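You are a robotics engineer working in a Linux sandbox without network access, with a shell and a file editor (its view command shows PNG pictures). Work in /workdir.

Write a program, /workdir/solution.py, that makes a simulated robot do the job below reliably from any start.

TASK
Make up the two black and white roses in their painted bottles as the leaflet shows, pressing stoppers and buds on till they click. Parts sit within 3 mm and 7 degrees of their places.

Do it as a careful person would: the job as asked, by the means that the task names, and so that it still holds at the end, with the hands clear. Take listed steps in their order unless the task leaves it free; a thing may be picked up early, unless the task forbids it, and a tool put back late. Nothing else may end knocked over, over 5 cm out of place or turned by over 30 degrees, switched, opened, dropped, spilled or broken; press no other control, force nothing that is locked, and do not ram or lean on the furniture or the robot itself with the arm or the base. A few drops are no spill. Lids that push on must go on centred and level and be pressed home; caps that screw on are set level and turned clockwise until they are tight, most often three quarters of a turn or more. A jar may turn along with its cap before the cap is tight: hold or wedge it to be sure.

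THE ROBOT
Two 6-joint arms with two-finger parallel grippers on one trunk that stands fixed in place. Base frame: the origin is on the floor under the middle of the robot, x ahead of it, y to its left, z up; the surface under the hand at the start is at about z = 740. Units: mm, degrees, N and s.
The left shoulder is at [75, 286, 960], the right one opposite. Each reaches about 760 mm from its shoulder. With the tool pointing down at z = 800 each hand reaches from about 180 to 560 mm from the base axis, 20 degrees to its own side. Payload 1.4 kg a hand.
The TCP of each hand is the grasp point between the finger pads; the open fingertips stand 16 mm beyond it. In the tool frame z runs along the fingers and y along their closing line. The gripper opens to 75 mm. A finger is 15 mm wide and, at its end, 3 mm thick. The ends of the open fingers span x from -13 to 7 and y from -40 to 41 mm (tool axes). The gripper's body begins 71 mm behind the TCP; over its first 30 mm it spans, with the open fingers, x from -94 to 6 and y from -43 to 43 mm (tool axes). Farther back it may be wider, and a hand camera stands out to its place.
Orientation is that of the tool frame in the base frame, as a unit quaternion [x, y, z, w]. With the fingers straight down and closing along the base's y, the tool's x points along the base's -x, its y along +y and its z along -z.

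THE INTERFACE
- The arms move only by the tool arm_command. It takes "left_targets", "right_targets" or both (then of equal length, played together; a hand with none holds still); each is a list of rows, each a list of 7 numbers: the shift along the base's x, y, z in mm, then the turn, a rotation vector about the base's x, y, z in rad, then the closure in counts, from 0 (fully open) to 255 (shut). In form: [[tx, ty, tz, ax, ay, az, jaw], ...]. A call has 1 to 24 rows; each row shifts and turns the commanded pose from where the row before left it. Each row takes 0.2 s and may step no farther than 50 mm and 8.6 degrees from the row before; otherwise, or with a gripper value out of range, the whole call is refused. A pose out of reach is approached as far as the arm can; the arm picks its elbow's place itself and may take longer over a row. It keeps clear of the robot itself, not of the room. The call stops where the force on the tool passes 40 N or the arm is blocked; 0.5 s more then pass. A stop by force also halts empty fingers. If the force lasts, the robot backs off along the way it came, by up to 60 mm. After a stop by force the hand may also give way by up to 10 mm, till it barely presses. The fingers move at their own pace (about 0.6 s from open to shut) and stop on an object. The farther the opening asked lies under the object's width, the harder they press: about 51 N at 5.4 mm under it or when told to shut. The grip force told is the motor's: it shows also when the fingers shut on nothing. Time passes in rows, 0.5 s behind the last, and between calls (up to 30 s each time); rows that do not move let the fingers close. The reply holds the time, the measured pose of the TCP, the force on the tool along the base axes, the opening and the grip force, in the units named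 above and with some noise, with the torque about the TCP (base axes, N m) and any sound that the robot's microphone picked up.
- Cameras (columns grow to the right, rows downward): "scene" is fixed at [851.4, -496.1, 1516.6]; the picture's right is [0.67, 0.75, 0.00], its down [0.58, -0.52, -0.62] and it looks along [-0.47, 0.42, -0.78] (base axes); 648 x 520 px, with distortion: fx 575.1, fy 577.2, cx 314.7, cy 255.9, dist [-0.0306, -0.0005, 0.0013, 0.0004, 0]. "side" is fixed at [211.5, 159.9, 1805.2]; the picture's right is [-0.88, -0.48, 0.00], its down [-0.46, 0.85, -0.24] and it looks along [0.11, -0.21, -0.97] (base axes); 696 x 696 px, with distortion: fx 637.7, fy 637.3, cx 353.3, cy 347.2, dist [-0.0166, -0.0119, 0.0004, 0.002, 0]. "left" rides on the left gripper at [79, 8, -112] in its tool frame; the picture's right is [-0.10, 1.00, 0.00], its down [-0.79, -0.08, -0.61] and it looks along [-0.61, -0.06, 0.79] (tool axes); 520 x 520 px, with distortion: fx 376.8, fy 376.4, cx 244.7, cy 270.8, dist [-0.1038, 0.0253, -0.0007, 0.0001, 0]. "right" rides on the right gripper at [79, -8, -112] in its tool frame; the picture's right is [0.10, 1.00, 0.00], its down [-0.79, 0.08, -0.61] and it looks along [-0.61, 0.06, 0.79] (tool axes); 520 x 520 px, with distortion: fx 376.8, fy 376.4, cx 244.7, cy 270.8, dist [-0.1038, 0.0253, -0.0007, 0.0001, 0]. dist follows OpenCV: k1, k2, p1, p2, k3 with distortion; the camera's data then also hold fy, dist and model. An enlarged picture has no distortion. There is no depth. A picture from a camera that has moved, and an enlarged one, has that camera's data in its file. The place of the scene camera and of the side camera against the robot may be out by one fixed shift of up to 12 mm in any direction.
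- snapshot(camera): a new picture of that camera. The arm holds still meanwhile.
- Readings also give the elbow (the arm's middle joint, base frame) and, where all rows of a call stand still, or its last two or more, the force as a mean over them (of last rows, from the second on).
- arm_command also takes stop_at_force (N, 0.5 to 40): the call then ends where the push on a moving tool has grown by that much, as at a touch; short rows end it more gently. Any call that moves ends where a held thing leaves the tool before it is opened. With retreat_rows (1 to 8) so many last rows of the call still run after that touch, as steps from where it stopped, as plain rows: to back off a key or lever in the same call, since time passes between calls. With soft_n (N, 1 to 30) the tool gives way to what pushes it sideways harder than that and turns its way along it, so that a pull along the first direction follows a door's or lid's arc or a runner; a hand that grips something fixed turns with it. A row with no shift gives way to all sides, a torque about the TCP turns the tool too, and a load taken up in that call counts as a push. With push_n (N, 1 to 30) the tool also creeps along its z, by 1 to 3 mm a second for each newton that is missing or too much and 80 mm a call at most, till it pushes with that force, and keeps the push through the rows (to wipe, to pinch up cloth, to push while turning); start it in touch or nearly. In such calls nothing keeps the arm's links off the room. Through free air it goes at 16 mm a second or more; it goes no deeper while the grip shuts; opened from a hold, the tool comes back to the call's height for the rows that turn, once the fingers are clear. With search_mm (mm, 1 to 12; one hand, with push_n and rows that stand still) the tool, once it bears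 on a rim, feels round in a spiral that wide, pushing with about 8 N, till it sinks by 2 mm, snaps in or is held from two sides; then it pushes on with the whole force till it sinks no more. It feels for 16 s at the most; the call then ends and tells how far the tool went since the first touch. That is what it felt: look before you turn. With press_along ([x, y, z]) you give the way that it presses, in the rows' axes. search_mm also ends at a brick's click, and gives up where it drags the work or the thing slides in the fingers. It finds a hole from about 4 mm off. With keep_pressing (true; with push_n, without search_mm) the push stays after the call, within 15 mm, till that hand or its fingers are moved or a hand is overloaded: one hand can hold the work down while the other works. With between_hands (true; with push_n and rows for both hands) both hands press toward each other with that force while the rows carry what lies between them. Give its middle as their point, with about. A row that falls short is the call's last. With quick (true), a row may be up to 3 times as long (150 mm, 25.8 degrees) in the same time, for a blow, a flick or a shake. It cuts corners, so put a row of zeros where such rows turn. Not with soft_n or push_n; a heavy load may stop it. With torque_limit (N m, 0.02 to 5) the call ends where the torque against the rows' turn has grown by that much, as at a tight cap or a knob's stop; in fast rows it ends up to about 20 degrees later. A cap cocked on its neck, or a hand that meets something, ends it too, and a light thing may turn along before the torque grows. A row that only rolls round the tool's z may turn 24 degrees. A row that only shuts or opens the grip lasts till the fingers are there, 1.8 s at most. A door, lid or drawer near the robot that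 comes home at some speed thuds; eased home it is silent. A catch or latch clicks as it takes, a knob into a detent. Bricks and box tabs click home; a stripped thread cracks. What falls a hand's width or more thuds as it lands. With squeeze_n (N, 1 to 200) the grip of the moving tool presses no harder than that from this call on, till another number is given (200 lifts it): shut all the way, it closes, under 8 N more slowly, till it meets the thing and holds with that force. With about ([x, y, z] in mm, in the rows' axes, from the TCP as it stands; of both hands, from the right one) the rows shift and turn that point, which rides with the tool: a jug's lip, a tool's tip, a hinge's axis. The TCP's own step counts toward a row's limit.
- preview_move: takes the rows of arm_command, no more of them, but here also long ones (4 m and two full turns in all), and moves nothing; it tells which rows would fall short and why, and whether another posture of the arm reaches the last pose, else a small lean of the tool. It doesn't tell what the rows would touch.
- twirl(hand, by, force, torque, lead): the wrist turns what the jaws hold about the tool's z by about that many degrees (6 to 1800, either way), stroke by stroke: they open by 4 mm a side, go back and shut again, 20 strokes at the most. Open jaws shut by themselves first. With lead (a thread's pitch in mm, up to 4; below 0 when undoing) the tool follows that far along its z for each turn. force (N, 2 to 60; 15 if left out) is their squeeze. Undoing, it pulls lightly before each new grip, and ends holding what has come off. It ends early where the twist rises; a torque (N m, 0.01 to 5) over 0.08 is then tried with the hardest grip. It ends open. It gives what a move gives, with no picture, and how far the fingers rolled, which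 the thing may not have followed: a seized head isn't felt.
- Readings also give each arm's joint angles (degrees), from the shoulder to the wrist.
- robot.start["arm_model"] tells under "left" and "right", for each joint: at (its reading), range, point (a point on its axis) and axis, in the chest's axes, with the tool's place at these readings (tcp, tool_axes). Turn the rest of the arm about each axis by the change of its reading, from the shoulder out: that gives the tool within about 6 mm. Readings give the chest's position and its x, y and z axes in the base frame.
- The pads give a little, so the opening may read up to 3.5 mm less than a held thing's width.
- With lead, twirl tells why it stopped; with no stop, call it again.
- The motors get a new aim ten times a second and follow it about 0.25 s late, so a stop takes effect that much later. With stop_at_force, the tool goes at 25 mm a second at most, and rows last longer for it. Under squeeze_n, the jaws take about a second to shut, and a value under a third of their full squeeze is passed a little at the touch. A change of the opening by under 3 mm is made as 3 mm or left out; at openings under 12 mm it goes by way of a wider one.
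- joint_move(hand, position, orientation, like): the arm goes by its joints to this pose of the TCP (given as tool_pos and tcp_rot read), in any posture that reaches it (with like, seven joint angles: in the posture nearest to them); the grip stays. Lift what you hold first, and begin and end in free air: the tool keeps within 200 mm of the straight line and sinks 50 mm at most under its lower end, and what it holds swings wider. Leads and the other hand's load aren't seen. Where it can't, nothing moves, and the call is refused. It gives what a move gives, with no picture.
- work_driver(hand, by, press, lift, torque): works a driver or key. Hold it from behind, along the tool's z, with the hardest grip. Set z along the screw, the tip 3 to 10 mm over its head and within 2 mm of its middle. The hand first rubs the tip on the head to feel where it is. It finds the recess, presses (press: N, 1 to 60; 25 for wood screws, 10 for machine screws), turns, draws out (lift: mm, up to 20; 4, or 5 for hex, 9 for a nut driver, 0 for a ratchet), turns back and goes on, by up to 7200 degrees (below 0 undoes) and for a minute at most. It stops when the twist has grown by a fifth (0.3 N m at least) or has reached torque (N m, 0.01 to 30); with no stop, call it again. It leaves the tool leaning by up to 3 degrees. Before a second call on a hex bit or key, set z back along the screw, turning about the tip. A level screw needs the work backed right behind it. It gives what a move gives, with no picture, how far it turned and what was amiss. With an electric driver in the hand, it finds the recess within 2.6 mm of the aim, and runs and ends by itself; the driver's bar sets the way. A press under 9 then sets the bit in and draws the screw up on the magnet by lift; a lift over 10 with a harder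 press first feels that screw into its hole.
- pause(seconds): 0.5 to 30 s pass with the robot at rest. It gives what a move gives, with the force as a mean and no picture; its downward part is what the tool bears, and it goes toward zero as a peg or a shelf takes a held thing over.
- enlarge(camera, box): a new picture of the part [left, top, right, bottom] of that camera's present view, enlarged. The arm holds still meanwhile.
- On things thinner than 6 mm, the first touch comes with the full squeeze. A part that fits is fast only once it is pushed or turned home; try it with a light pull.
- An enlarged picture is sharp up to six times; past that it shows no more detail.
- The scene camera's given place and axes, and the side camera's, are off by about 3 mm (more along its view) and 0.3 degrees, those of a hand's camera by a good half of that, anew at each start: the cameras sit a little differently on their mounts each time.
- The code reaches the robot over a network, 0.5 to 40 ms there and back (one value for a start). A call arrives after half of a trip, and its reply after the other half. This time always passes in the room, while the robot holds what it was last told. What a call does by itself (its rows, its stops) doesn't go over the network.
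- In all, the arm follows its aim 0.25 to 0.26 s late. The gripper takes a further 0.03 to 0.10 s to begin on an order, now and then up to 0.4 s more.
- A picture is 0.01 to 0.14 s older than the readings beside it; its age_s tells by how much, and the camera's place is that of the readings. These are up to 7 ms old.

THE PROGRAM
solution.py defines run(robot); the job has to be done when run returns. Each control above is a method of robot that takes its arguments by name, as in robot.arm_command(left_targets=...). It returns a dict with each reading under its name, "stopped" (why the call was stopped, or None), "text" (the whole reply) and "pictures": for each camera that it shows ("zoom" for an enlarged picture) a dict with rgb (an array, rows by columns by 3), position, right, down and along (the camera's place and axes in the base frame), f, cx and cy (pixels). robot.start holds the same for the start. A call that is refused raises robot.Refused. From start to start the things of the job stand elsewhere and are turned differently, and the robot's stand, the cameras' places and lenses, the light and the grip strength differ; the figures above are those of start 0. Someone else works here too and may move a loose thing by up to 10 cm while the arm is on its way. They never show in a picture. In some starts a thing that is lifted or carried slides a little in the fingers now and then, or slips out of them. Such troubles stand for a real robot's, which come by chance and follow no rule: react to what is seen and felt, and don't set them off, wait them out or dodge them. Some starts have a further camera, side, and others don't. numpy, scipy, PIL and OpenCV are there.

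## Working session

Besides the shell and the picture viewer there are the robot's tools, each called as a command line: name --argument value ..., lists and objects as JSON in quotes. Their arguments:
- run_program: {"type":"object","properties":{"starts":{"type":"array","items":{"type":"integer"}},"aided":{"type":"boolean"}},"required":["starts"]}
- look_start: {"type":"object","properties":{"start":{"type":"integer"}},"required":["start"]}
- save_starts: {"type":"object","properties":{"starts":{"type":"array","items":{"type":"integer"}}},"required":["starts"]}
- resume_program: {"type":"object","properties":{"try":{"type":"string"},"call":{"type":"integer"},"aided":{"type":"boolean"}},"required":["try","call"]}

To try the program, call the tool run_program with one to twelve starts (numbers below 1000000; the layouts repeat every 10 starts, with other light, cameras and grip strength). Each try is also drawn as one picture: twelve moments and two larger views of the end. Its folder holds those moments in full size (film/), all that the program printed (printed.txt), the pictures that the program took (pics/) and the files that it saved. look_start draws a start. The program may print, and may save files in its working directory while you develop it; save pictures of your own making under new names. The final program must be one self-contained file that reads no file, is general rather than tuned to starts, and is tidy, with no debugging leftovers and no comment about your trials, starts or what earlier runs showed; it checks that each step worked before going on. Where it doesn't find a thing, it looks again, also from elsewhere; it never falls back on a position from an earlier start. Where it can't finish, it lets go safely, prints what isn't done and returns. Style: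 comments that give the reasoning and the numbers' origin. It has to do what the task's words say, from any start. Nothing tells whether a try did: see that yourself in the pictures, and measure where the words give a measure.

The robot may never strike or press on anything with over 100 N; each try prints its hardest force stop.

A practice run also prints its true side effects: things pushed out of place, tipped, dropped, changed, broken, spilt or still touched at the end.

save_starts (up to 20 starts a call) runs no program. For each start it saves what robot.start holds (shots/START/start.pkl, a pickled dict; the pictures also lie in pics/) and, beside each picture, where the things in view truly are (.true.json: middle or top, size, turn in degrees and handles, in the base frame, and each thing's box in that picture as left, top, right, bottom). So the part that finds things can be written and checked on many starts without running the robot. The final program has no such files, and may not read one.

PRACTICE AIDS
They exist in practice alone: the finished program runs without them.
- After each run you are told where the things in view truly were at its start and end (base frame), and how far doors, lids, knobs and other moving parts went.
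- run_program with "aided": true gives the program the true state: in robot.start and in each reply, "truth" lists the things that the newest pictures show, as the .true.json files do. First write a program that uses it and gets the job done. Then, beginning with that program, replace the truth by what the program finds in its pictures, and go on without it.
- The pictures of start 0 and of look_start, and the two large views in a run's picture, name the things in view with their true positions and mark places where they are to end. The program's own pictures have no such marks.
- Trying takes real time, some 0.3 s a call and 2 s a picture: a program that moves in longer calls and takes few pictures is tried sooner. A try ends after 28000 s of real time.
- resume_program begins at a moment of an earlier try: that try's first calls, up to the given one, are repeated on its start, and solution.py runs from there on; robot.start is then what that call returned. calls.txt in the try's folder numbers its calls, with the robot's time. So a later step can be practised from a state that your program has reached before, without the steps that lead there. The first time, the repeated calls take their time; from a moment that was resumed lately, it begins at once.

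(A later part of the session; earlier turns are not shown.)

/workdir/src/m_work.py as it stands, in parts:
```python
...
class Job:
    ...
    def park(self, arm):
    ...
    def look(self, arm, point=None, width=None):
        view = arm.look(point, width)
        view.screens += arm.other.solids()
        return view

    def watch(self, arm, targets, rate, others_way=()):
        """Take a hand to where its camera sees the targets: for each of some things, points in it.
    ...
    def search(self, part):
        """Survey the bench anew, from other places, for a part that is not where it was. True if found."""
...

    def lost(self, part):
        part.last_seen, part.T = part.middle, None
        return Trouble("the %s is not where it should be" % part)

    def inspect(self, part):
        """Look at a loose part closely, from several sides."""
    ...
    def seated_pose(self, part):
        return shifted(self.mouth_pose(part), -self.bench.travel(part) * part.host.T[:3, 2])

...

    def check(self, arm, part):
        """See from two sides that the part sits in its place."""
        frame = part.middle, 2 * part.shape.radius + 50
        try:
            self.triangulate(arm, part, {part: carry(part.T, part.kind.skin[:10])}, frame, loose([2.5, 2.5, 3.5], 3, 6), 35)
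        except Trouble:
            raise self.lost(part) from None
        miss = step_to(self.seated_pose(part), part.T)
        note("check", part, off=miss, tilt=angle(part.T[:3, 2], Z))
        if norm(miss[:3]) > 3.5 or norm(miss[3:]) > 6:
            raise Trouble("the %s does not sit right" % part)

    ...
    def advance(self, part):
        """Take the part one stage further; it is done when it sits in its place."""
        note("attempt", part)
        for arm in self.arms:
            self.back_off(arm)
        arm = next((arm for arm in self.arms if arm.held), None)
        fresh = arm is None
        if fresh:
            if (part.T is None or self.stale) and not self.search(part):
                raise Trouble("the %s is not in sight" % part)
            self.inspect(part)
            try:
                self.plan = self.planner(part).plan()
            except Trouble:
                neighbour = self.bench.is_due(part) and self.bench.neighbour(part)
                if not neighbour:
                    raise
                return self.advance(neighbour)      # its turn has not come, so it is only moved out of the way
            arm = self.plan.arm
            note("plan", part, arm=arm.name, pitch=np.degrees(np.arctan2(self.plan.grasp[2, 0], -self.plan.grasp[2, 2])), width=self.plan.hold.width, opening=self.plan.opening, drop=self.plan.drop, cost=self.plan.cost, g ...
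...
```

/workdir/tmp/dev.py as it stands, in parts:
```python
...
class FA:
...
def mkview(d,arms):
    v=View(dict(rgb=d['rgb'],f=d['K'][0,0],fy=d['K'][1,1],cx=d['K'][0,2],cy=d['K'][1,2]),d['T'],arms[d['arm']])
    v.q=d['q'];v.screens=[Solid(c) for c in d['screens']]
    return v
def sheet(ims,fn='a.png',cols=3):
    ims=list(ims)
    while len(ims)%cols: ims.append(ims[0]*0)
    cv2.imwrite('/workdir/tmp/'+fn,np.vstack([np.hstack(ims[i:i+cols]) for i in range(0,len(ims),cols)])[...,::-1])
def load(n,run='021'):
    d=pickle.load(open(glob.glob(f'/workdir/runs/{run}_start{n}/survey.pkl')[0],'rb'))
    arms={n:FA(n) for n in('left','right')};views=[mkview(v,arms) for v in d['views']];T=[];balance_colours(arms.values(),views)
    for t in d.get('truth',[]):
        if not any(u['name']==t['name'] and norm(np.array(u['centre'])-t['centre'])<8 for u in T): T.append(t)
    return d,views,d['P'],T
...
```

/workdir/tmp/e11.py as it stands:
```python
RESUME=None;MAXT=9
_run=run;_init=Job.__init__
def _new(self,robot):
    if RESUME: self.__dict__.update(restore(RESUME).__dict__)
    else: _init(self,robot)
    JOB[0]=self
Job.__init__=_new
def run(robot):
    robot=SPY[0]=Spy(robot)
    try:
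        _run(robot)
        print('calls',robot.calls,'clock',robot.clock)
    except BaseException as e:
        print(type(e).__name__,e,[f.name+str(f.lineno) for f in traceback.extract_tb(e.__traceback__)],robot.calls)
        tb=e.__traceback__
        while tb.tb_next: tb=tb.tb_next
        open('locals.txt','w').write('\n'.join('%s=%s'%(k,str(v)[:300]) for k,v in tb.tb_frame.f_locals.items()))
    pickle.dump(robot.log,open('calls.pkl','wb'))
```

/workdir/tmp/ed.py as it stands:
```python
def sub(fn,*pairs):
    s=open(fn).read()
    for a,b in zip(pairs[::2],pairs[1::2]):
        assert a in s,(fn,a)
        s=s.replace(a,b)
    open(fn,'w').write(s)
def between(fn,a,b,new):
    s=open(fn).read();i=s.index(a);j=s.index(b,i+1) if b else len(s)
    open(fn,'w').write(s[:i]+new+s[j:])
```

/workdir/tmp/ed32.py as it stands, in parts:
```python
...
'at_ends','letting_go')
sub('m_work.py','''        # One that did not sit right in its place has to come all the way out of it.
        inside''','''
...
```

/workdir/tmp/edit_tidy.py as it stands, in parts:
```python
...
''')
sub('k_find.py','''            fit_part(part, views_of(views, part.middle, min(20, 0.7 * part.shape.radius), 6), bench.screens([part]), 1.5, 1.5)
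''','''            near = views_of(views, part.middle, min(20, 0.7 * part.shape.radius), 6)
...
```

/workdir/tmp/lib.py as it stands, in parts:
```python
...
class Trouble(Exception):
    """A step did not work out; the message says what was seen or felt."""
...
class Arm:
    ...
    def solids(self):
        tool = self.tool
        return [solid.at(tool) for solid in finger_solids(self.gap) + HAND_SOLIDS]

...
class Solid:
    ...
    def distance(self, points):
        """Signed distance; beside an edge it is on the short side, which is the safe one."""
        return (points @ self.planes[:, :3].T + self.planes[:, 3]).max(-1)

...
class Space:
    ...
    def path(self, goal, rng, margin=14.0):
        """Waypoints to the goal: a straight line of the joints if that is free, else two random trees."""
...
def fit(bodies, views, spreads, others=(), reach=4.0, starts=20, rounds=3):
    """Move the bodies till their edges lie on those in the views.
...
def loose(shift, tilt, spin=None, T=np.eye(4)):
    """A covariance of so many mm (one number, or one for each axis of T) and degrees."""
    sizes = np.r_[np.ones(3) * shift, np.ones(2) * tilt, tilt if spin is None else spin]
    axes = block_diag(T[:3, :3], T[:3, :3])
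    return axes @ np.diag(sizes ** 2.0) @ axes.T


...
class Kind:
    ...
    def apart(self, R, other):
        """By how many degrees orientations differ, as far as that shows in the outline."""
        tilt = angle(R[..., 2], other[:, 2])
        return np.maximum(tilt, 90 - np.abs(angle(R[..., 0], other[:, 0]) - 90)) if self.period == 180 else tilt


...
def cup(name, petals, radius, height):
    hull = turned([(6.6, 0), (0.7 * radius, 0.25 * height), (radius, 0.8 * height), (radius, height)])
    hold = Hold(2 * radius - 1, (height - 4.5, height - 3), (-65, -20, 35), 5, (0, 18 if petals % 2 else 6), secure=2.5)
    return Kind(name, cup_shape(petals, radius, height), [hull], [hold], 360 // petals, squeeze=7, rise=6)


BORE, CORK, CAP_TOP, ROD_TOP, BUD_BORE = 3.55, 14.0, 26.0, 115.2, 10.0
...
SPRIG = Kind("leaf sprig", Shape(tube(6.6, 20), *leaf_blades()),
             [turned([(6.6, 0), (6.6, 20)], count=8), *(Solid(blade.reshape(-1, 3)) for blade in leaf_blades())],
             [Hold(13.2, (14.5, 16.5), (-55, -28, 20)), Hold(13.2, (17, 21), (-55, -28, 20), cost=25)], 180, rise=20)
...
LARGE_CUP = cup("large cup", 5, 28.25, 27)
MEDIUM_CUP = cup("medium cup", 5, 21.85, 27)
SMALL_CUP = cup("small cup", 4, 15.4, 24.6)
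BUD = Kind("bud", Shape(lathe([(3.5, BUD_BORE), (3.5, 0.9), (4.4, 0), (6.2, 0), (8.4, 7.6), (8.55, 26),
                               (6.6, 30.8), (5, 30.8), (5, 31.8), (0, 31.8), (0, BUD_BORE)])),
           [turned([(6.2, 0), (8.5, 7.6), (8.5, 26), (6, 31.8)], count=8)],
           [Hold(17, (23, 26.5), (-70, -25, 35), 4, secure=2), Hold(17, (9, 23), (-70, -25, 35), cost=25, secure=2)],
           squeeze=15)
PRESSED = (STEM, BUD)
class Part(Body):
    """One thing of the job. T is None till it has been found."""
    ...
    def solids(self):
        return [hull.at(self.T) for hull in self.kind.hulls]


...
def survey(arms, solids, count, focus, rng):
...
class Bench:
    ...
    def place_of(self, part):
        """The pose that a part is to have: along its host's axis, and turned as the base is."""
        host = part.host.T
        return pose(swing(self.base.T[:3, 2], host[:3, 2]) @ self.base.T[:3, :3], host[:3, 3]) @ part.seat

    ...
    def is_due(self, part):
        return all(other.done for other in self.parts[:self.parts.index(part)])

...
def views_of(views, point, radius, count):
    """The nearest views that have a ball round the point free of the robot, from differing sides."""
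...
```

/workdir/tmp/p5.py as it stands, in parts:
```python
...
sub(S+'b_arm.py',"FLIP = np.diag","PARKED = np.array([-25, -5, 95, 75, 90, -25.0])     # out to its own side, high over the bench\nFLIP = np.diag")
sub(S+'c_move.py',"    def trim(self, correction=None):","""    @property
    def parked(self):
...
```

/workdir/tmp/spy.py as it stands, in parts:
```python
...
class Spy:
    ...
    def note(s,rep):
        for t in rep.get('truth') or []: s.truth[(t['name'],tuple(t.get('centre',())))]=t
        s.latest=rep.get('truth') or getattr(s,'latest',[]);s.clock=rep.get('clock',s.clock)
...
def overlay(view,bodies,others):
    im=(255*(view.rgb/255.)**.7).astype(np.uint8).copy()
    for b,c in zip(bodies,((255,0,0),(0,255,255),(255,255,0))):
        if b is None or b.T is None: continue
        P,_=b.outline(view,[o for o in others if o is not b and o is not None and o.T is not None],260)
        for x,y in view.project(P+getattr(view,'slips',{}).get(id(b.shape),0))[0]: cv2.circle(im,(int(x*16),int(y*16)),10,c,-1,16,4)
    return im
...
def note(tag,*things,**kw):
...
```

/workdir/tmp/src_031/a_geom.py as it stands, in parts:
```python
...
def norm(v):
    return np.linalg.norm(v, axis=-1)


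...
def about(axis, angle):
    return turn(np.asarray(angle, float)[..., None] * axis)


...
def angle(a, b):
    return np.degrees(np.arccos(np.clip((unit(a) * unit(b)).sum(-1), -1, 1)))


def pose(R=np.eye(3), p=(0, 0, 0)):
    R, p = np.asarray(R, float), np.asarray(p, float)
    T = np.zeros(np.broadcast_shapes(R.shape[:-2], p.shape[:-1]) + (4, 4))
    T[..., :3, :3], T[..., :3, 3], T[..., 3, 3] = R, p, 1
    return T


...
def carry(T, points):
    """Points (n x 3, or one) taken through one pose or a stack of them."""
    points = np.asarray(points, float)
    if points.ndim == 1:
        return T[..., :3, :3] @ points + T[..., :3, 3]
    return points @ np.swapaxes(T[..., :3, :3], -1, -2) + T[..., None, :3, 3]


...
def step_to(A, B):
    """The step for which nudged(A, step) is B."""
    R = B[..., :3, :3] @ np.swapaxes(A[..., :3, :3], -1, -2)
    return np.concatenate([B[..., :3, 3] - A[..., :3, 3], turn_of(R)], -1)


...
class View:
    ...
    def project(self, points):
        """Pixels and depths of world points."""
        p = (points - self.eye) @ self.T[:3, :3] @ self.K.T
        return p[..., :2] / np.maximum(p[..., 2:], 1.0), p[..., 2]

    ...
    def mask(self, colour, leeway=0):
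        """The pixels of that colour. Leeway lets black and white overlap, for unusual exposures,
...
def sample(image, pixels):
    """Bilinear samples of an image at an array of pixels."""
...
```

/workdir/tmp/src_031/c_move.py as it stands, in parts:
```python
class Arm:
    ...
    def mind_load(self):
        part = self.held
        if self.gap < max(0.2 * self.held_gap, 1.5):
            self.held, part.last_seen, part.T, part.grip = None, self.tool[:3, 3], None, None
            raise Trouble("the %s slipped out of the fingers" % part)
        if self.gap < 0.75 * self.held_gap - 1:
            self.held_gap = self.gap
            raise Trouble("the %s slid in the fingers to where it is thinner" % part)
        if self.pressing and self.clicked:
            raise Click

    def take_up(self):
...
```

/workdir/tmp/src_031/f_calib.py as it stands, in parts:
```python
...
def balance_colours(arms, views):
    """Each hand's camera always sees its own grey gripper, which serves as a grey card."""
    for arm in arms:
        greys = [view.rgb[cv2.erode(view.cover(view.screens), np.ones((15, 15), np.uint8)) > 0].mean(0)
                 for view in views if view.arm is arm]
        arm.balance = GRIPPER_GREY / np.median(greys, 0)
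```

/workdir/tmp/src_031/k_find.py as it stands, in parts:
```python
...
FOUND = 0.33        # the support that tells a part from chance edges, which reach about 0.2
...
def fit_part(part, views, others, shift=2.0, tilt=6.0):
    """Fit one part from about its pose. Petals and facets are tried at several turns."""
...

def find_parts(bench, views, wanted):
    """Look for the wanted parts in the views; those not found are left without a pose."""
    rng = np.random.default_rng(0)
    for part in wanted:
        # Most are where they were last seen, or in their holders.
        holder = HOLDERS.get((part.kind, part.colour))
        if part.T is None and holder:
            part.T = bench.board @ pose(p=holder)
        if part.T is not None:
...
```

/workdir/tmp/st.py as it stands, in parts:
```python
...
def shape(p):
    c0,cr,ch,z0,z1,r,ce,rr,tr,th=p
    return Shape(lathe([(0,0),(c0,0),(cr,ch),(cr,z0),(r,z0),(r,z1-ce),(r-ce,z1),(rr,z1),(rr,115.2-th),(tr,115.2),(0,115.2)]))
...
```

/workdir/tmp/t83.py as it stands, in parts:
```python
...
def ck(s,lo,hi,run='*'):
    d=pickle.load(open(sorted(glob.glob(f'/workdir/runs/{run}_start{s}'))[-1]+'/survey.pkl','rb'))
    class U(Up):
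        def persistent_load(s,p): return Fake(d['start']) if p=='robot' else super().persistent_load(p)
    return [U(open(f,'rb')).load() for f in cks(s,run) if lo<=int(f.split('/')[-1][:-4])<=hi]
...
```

```bash
cd /workdir/tmp; grep -n "class View" -A48 ../src/f_calib.py ../src/a_geom.py ../src/b_arm.py | cut -d- -f3- | head -75; cat > t158.py <<'E'
from t83 import *
def surveys(s,lo):
    out=[];arms={n:FA(n) for n in('left','right')}
    for f in sorted(glob.glob(f'/workdir/runs/031_start{s}/survey[0-9]*.pkl')):
        if int(f.split('survey')[-1][:-4])>lo: out+=[mkview(v,arms) for v in pickle.load(open(f,'rb'))['views']]
    balance_colours(arms.values(),out);return out
if __name__=='__main__':
    ims=[]
    for s,c in ((153,867),(163,1213)):
        V=surveys(s,c);pt=np.array([482,89,980.]);vs=views_of(V,pt,25,5);print(len(V),len(vs),[(v.eye-pt).round() for v in vs])
        for v in vs:
            (x,y),d=[a[0] for a in v.project(pt[None])];h=int(v.f*55/d);im=cv2.getRectSubPix(v.rgb,(2*h,2*h),(float(x),float(y)));ims.append(cv2.resize(im,(300,300)))
    sheet(ims,cols=5)
E
python3 t158.py
```

```text
../src/a_geom.py:123:class View:
    """A picture without distortion, together with the pose of its camera."""

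    def __init__(self, picture, T, arm):
        self.K = np.array([[picture["f"], 0, picture["cx"]],
                           [0, picture.get("fy", picture["f"]), picture["cy"]], [0, 0, 1.0]])
        self.rgb = np.ascontiguousarray(picture["rgb"], np.uint8)
        if "dist" in picture:
            self.rgb = cv2.undistort(self.rgb, self.K, np.asarray(picture["dist"], float))
        self.T, self.f = T, self.K[0, 0]
        self.size = np.array(self.rgb.shape[1::-1])
        self.arm, self.q = arm, arm.q
        self.screens = arm.solids()     # bodies of the robot that stand in this view
        self.doubt = 0.8                # mm that it may be off sideways, as calibration leaves it

    @property
    def eye(self):
        return self.T[:3, 3]

    def project(self, points):
        """Pixels and depths of world points."""
        p = (points - self.eye) @ self.T[:3, :3] @ self.K.T
        return p[..., :2] / np.maximum(p[..., 2:], 1.0), p[..., 2]

    def rays(self, pixels):
        ones = np.ones(np.shape(pixels)[:-1] + (1,))
        return np.concatenate([pixels, ones], -1) @ np.linalg.inv(self.K).T @ self.T[:3, :3].T

    def on_plane(self, pixels, z):
        rays = self.rays(pixels)
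        return self.eye + rays * (z - self.eye[2]) / np.minimum(rays[..., 2:], -1e-6)

    def inside(self, pixels, margin=2):
        return ((pixels >= margin) & (pixels < self.size - 1 - margin)).all(-1)

    def cover(self, solids):
        """A mask of the pixels that the solids cover."""
        mask = np.zeros(self.rgb.shape[:2], np.uint8)
        for solid in solids:
            pixels, depth = self.project(solid.corners)
            if (depth > 5).sum() >= 3:
                outline = cv2.convexHull(np.clip(pixels[depth > 5], -1e4, 1e4).astype(np.float32))
                cv2.fillConvexPoly(mask, outline.round().astype(np.int32), 1)
        return mask

    @cached_property
    def clear(self):
        """A mask of the pixels that are well clear of the robot."""
        grow = 2 * int(self.f / 60) + 1
150 5 [array([-273.,  -18.,  -11.]), array([-305., -178.,   14.]), array([ -20., -445.,   72.]), array([-331.,   55.,   22.]), array([-346., -629.,    4.])]
240 5 [array([-67.,  60., 112.]), array([-134.,  -11.,  100.]), array([-296.,  -21.,   -2.]), array([-146.,   53.,   69.]), array([-249.,  258.,   45.])]
```

View /workdir/tmp/a.png

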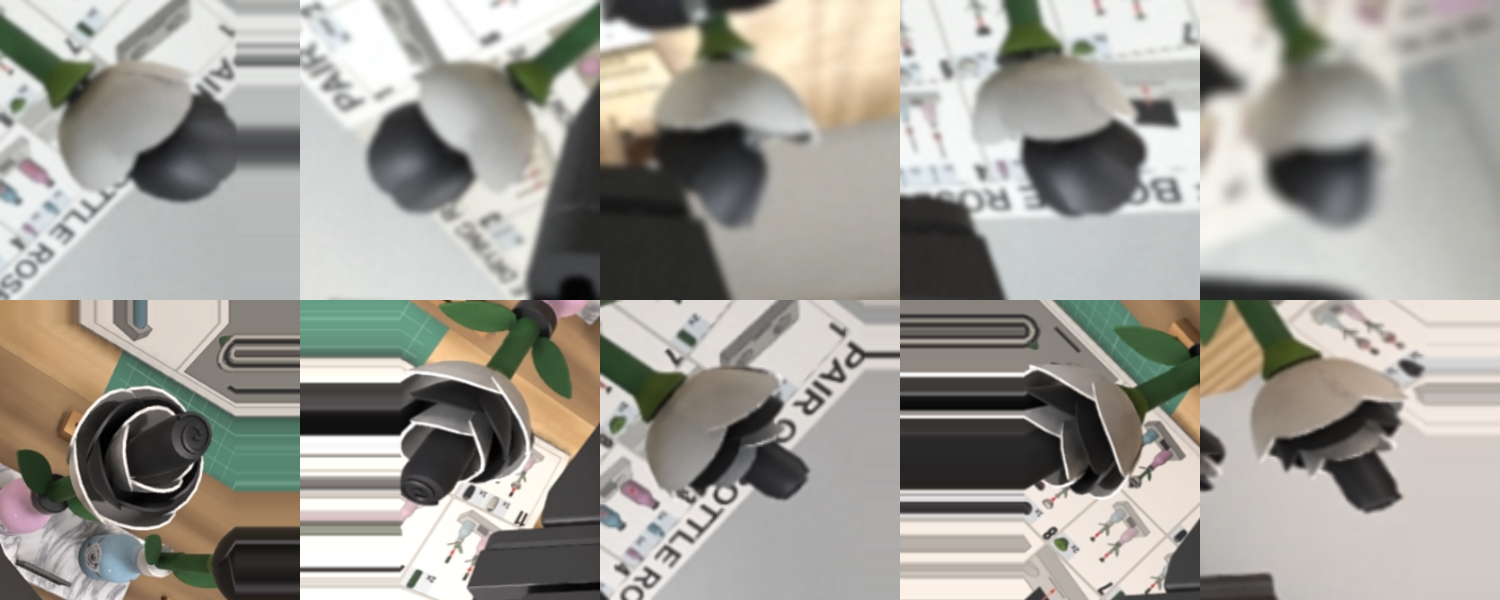

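```bash
cd /workdir/src; cat > ../tmp/ed34.py <<'E'
from ed import *
sub('k_find.py','''def find_parts(bench, views, wanted):''','''def find_at_host(bench, part, views, rng):
    """Look for a part that has left the fingers over its place: it may have slid some of the way
    down, or lie anyhow in the petals. Of thousands of such poses, those on its colour are fitted."""
    place, travel, screens = bench.place_of(part), bench.travel(part), bench.screens([part])
    heights = np.linspace(0, travel, 2 + int(travel / 5))
    spins = np.arange(0, 180, 20) if part.kind is SPRIG else [0]
    poses = [place @ pose(about(Z, spin), height * Z) for spin in spins for height in heights]
    if part.kind in (MEDIUM_CUP, SMALL_CUP, BUD):
        R = Rotation.random(20000, random_state=rng.integers(1000)).as_matrix()
        middles = carry(place, rng.uniform([-22, -22, travel - 8], [22, 22, travel + 24], (len(R), 3)))
        caught = pose(R, middles - R @ part.shape.middle)
        score = 0
        for view in views:
            pixels = view.project(carry(caught, part.kind.skin))[0]
            score += sample(view.mask(part.colour, 35).astype(np.float32), pixels).mean(1)
        for _ in range(60):
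            poses.append(caught[score.argmax()])
            score[(part.kind.apart(R, poses[-1]) < 22) & (norm(middles - middles[score.argmax()]) < 9)] = 0
    guesses = [Part(part.kind, part.colour, T) for T in poses]
    for guess in guesses:
        fit([guess], views, [loose(3, 10)], screens, reach=7, starts=6, rounds=2)
    guesses = sorted(guesses, key=lambda guess: -guess.support * min(guess.seen.mean(), 0.3))[:6]
    for guess in guesses:
        fit_part(guess, views, screens)
    best = max(guesses, key=lambda guess: guess.support * min(guess.seen.mean(), 0.3))
    note("at host", best, *views, support=[guess.support for guess in guesses], seen=best.seen, off=step_to(place, best.T)[:3], tilt=angle(best.T[:3, 2], Z))
    if best.support > 1.2 * FOUND and best.seen.mean() > 0.12:
        part.T = best.T


def find_parts(bench, views, wanted):''')
E
PYTHONPATH=../tmp python3 ../tmp/ed34.py; grep -n "def sample" -A12 a_geom.py;  grep -n "def mask" -A28 a_geom.py; cd ..; ./build.sh tmp/spy.py tmp/e11.py; cd tmp; cat > t159.py <<'E'
from t158 import *
import dev
ims=[]
for s,c,pick in ((153,867,(0,1,2,3)),(163,1213,(0,1,2,3))):
    V=surveys(s,c);pt=np.array([482,89,980.]);vs=views_of(V,pt,25,5);vs=[vs[i] for i in pick]
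    (job,_),=ck(s,c,c,'031');p=next(p for p in job.bench.parts if not p.done)
    for k in range(2):
        p.T=None;t=time.time();find_at_host(job.bench,p,vs,job.rng);print(s,p,None if p.T is None else p.middle,'%.0fs'%(time.time()-t))
    for v in vs:
        o=overlay(v,[p],job.bench.screens([p]))
        (x,y),d=[a[0] for a in v.project(pt[None])];h=int(v.f*55/d);im=cv2.getRectSubPix(o,(2*h,2*h),(float(x),float(y)));ims.append(cv2.resize(im,(360,360)))
sheet(ims,cols=4)
E
python3 t159.py
```

```text
208:def sample(image, pixels):
209-    """Bilinear samples of an image at an array of pixels."""
210-    flat = np.asarray(pixels, np.float32).reshape(-1, 2)
211-    padded = np.concatenate([flat, np.zeros((-len(flat) % 256 or 256, 2), np.float32)])
212-    out = cv2.remap(image, padded.reshape(-1, 256, 2), None, cv2.INTER_LINEAR,
213-                    borderMode=cv2.BORDER_REPLICATE)
214-    return out.reshape((-1,) + image.shape[2:])[:len(flat)].reshape(pixels.shape[:-1] + image.shape[2:])
215-
184:    def mask(self, colour, leeway=0):
185-        """The pixels of that colour. Leeway lets black and white overlap, for unusual exposures,
186-        and takes in the yellow that a thin leaf gives when it is blurred with the wood."""
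187-        hue, light = self.shades
188-        if colour in ("black", "white"):
189-            return self.mask("grey") & (light < 80 + leeway if colour == "black" else light >= 80 - leeway)
190-        names = ("green", "yellow") if colour == "green" and leeway else (colour,)
191-        return np.array([name in names for name, _, _ in HUES])[hue]
192-
193-    @cached_property
194-    def slopes(self):
195-        """Squared slopes of the log colours (xx, xy, yy), so that edges on black count like others."""
196-        level = cv2.GaussianBlur(np.log(self.rgb.astype(np.float32) + 18), (0, 0), 0.9)
197-        dy, dx = np.gradient(level, axis=(0, 1))
198-        slopes = np.dstack([(dx * dx).sum(2), (dx * dy).sum(2), (dy * dy).sum(2)])
199-        grain = np.sqrt(np.median(slopes[..., 0] + slopes[..., 2]))
200-        return slopes / np.float32(max(0.025, 3 * grain) ** 2)
201-
202-
203-def camera_pose(picture):
204-    axes = np.array([picture["right"], picture["down"], picture["along"]]).T
205-    return pose(Rotation.from_matrix(axes).as_matrix(), picture["position"])
206-
207-
208-def sample(image, pixels):
209-    """Bilinear samples of an image at an array of pixels."""
210-    flat = np.asarray(pixels, np.float32).reshape(-1, 2)
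211-    padded = np.concatenate([flat, np.zeros((-len(flat) % 256 or 256, 2), np.float32)])
212-    out = cv2.remap(image, padded.reshape(-1, 256, 2), None, cv2.INTER_LINEAR,Traceback (most recent call last):
  File "/workdir/tmp/t159.py", line 8, in <module>
    p.T=None;t=time.time();find_at_host(job.bench,p,vs,job.rng);print(s,p,None if p.T is None else p.middle,'%.0fs'%(time.time()-t))
                           ~~~~~~~~~~~~^^^^^^^^^^^^^^^^^^^^^^^^
  File "/workdir/solution.py", line 1695, in find_at_host
    score[(part.kind.apart(R, poses[-1]) < 22) & (norm(middles - middles[score.argmax()]) < 9)] = 0
           ~~~~~~~~~~~~~~~^^^^^^^^^^^^^^
  File "/workdir/solution.py", line 1276, in apart
    tilt = angle(R[..., 2], other[:, 2])
  File "/workdir/solution.py", line 63, in angle
    return np.degrees(np.arccos(np.clip((unit(a) * unit(b)).sum(-1), -1, 1)))
                                         ~~~~~~~~^~~~~~~~~
ValueError: operands could not be broadcast together with shapes (20000,3) (4,) 
```

View /workdir/tmp/a.png

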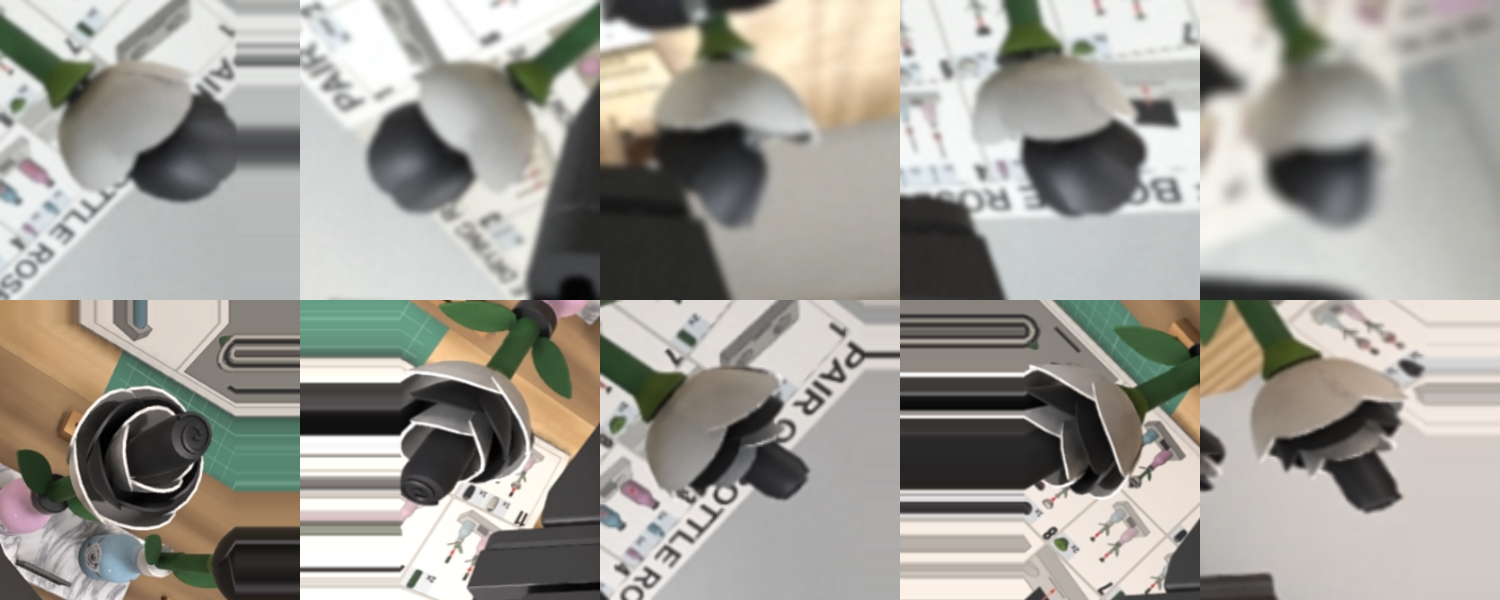

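```bash
cd /workdir; python3 - <<'E'
import sys;sys.path.insert(0,'tmp')
from ed import *
sub('src/k_find.py','''            poses.append(caught[score.argmax()])
            score[(part.kind.apart(R, poses[-1]) < 22) & (norm(middles - middles[score.argmax()]) < 9)] = 0
''','''            i = score.argmax()
            poses.append(caught[i])
            score[(part.kind.apart(R, R[i]) < 22) & (norm(middles - middles[i]) < 9)] = 0
''')
E
./build.sh tmp/spy.py tmp/e11.py; cd tmp; python3 t159.py | cut -c1-220
```

```text
   0    0.0 at host black medium cup support=[0.33,0.28,0.31,0.3,0.26,0.25] seen=[0.37,0.43,0.17,0.41] off=[20.2,7.0,52.5] tilt=175.6 
153 black medium cup None 7s
   0    0.0 at host black medium cup support=[0.4,0.34,0.36,0.31,0.31,0.32] seen=[0.43,0.42,0.2,0.35] off=[15.8,6.6,52.0] tilt=172.8 
153 black medium cup [499.55  95.58 991.13] 7sTraceback (most recent call last):
  File "/workdir/tmp/t159.py", line 10, in <module>
    o=overlay(v,[p],job.bench.screens([p]))
  File "/workdir/solution.py", line 2581, in overlay
    P,_=b.outline(view,[o for o in others if o is not b and o is not None and o.T is not None],260)
                                                                              ^^^
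AttributeError: 'Solid' object has no attribute 'T'
```

View /workdir/tmp/a.png

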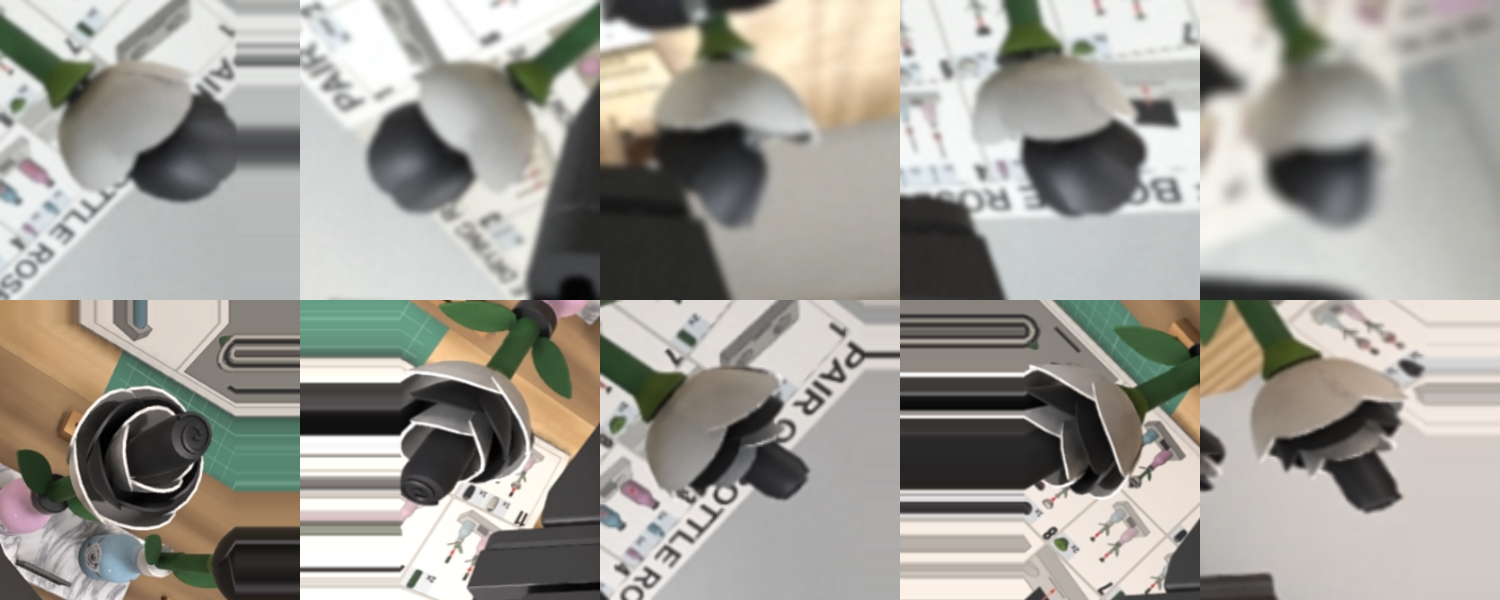

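```bash
cd /workdir; python3 - <<'E'
import sys;sys.path.insert(0,'tmp')
from ed import *
between('src/k_find.py','def find_at_host','def find_parts','''def caught_poses(bench, part, views, rng):
    """Differing poses of a part that lies anyhow in the petals. Of thousands that reach down past the
    stem's tip without piercing the outer cup, those are taken that are best on its colour."""
    tip = carry(part.host.T, ROD_TOP * Z)
    outer = next(cup for cup in bench.parts if cup.kind is LARGE_CUP and cup.host is part.host).solids()[0]
    R = Rotation.random(60000, random_state=0).as_matrix()
    middles = tip + rng.uniform([-22, -22, -10], [22, 22, 20], (len(R), 3))
    poses = pose(R, middles - R @ part.shape.middle)
    points = carry(poses, part.kind.skin)
    pierce = (points[..., 2] < outer.high[2] - 5) & (outer.distance(points) > 2)
    rows = np.flatnonzero((points[..., 2].min(1) < tip[2] - 2) & ~pierce.any(1))
    scores = sum(sample(view.mask(part.colour, 35).astype(np.float32), view.project(points[rows])[0]).mean(1)
                 for view in views)
    chosen = []
    for _ in range(80):
        i = rows[scores.argmax()]
        chosen.append(poses[i])
        scores[(part.kind.apart(R[rows], R[i]) < 22) & (norm(middles[rows] - middles[i]) < 9)] = 0
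    return chosen


def find_at_host(bench, part, views, rng):
    """Look for a part that has left the fingers over its place; it may have slid any part of the way down."""
    place, travel, screens = bench.place_of(part), bench.travel(part), bench.screens([part])
    poses = [place @ pose(about(Z, spin), height * Z) for height in np.linspace(0, travel, 2 + int(travel / 5))
             for spin in (range(0, 180, 20) if part.kind is SPRIG else [0])]
    if part.kind in (MEDIUM_CUP, SMALL_CUP, BUD):
        poses += caught_poses(bench, part, views, rng)

    def evidence(guess):
        return guess.support * min(guess.seen.mean(), 0.3)

    guesses = [Part(part.kind, part.colour, T) for T in poses]
    for guess in guesses:
        fit([guess], views, [loose(3, 10)], screens, reach=7, starts=6, rounds=2)
    guesses = sorted(guesses, key=evidence)[-8:]
    for guess in guesses:
        fit_part(guess, views, screens)
    best = max(guesses, key=evidence)
    note("at host", best, *views, support=[guess.support for guess in guesses], seen=best.seen, off=step_to(place, best.T)[:3], tilt=angle(best.T[:3, 2], Z), axis=10 * best.T[:3, 2])
    if best.support > 1.2 * FOUND and best.seen.mean() > 0.12:
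        part.T = best.T


''')
E
./build.sh tmp/spy.py tmp/e11.py; cd tmp; sed -i 's/job.bench.screens(\[p\]))$/job.bench.standing([p]))/' t159.py;  python3 t159.py | cut -c1-220
```

```text
   0    0.0 at host black medium cup support=[0.35,0.28,0.33,0.35,0.36,0.32,0.35,0.37] seen=[0.37,0.47,0.2,0.39] off=[16.6,6.7,51.4] tilt=177.1 axis=[0.4,-0.4,-10.0] 
153 black medium cup None 12s
   0    0.0 at host black medium cup support=[0.25,0.29,0.31,0.36,0.35,0.3,0.36,0.39] seen=[0.37,0.47,0.2,0.39] off=[16.6,6.8,51.4] tilt=176.6 axis=[0.4,-0.4,-10.0] 
153 black medium cup None 12s
   0    0.0 at host black bud support=[0.55,0.57,0.55,0.57,0.56,0.56,0.56,0.57] seen=[0.59,0.43,0.29,0.12] off=[-1.0,-0.2,1.3] tilt=2.2 axis=[0.2,-0.3,10.0] 
163 black bud [481.16  88.24 984.76] 11s
   0    0.0 at host black bud support=[0.52,0.55,0.55,0.55,0.57,0.55,0.56,0.57] seen=[0.6,0.43,0.29,0.12] off=[-0.9,-0.2,1.3] tilt=2.1 axis=[0.1,-0.3,10.0] 
163 black bud [481.23  88.22 984.76] 11s
```

View /workdir/tmp/a.png

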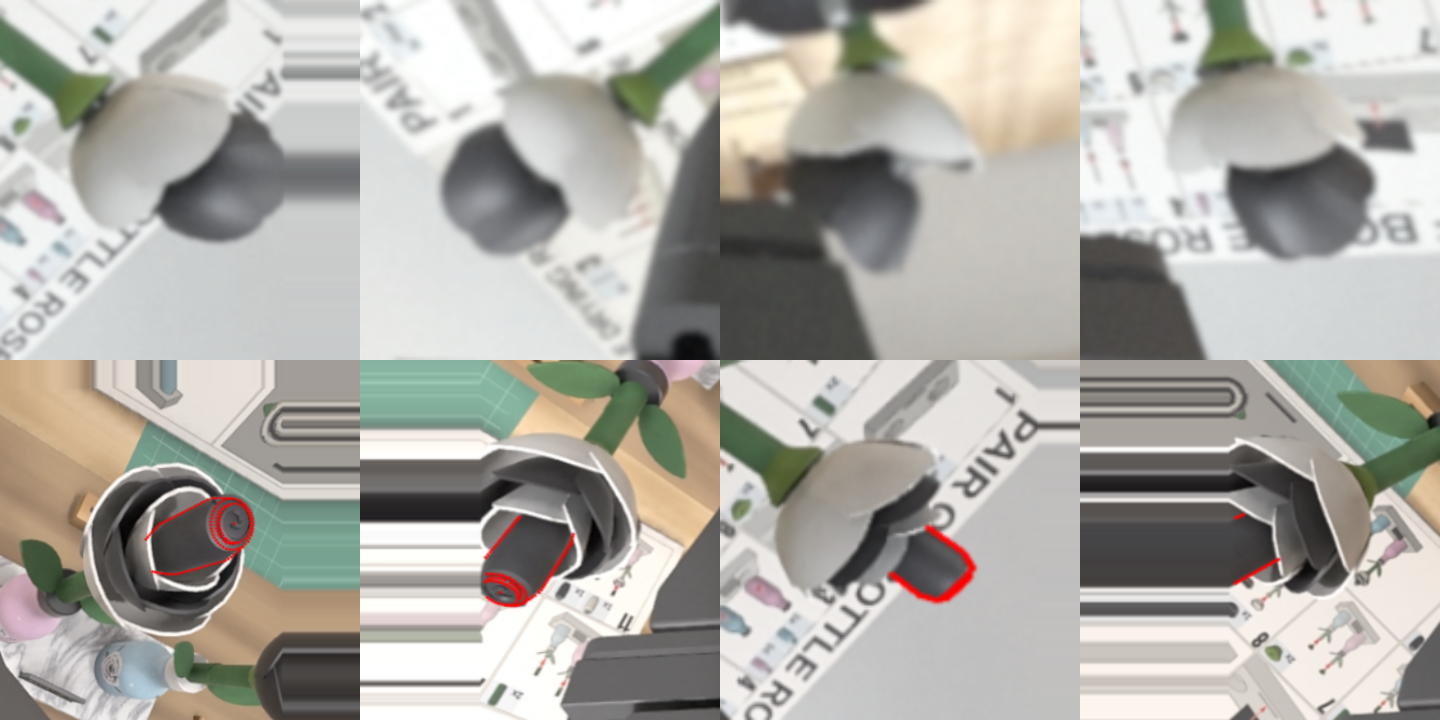

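```bash
cd /workdir; cat > tmp/ed35.py <<'E'
from ed import *
sub('m_work.py','''    def lost(self, part):''','''    def search_host(self, part):
        """Look from three sides at the place of a part that was last seen over it. True if the part is there."""
        travel = self.bench.travel(part)
        middle = carry(self.bench.place_of(part), part.shape.middle + travel / 2 * Z)
        if norm((part.last_seen - middle)[:2]) > 90 or part.last_seen[2] < middle[2] - travel / 2 - 10:
            return False
        arm, views = self.arms[int(middle[1] < self.bench.base.middle[1])], []
        self.park(arm.other)
        for way in ([-1, arm.side, 0.7], [0, -arm.side, 1.5], [0.6, arm.side, 1.3]):
            self.watch(arm, {part.host: middle[None]}, lambda sights: 0.8 * angle(sights, way))
            views.append(self.look(arm, middle, travel + 2 * part.shape.radius + 35))
        find_at_host(self.bench, part, views, self.rng)
        return part.T is not None

    def lost(self, part):''',
'''            if (part.T is None or self.stale) and not self.search(part):
                raise Trouble("the %s is not in sight" % part)
            self.inspect(part)
''','''            if part.T is None and self.bench.is_due(part) and self.search_host(part):
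                part.done = part.kind not in PRESSED and self.sits_right(part)
                if part.done:
                    return
            elif (part.T is None or self.stale) and not self.search(part):
                raise Trouble("the %s is not in sight" % part)
            else:
                self.inspect(part)
''',
'''    def check(self, arm, part):''','''    def sits_right(self, part):
        miss = step_to(self.seated_pose(part), part.T)
        note("check", part, off=miss, tilt=angle(part.T[:3, 2], Z))
        return norm(miss[:3]) < 3.5 and norm(miss[3:]) < 6

    def check(self, arm, part):''',
'''        miss = step_to(self.seated_pose(part), part.T)
        note("check", part, off=miss, tilt=angle(part.T[:3, 2], Z))
        if norm(miss[:3]) > 3.5 or norm(miss[3:]) > 6:
''','''        if not self.sits_right(part):
''')
sub('c_move.py','''        part = self.held
        if self.gap < max(0.2''','''        part = self.held
        if self.pressing and self.clicked:
            raise Click
        if self.gap < max(0.2''','''thinner" % part)
        if self.pressing and self.clicked:
            raise Click
''','''thinner" % part)
''')
E
cd src; PYTHONPATH=../tmp python3 ../tmp/ed35.py; cd ..; ./build.sh tmp/spy.py tmp/e11.py; tmp/lg.sh 153 900 3000 | grep -E "inspect|TROUBLE|survey|plan|approach" | cut -c1-170 | head -14; cd tmp; cat > t160.py <<'E'
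from t83 import *
for job,c in ck(153,900,3000,'031'):
    p=next(p for p in job.bench.parts if not p.done)
    m=p.middle if p.T is not None else p.last_seen
    print(c,p,p.T is not None,m.round(),'leaflet dist %.1f'%job.bench.leaflet.distance(m))
E
python3 t160.py
```

```text
930 survey missing=['medium cup'] 
930 TROUBLE what=Trouble('the medium cup is not in sight') where=['<lambda>2438', 'advance2382'] 
994 survey missing=['medium cup'] 
994 TROUBLE what=Trouble('the medium cup is not in sight') where=['<lambda>2438', 'advance2382'] 
1058 survey missing=['medium cup'] 
1058 TROUBLE what=Trouble('the medium cup is not in sight') where=['<lambda>2438', 'advance2382'] 
1125 survey missing=['medium cup'] 
1125 TROUBLE what=Trouble('the medium cup is not in sight') where=['<lambda>2438', 'advance2382'] 
1191 survey missing=[] 
1198 inspect medium cup S[.35] moved=[2.9,-2.4,-2.2] tilt=61.3 #98
1198 TROUBLE what=Trouble('no grip reaches the medium cup') where=['<lambda>2438', 'advance2385', 'plan1900', 'best_set_down1863'] 
1204 inspect medium cup S[.36] moved=[-.9,-.7,-.4] tilt=61.6 #99
1204 TROUBLE what=Trouble('no grip reaches the medium cup') where=['<lambda>2438', 'advance2385', 'plan1900', 'best_set_down1863'] 
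1210 inspect medium cup S[.35] moved=[-.1,.1,.8] tilt=60.4 #100
930 black medium cup False [ 467.   89. 1033.] leaflet dist 347.6
994 black medium cup False [ 467.   89. 1033.] leaflet dist 347.6
1058 black medium cup False [ 467.   89. 1033.] leaflet dist 347.6
1125 black medium cup False [ 467.   89. 1033.] leaflet dist 347.6
1198 black medium cup True [ 751. -140.  783.] leaflet dist -14.7
1204 black medium cup True [ 750. -141.  782.] leaflet dist -14.1
1210 black medium cup True [ 750. -141.  783.] leaflet dist -13.7
```

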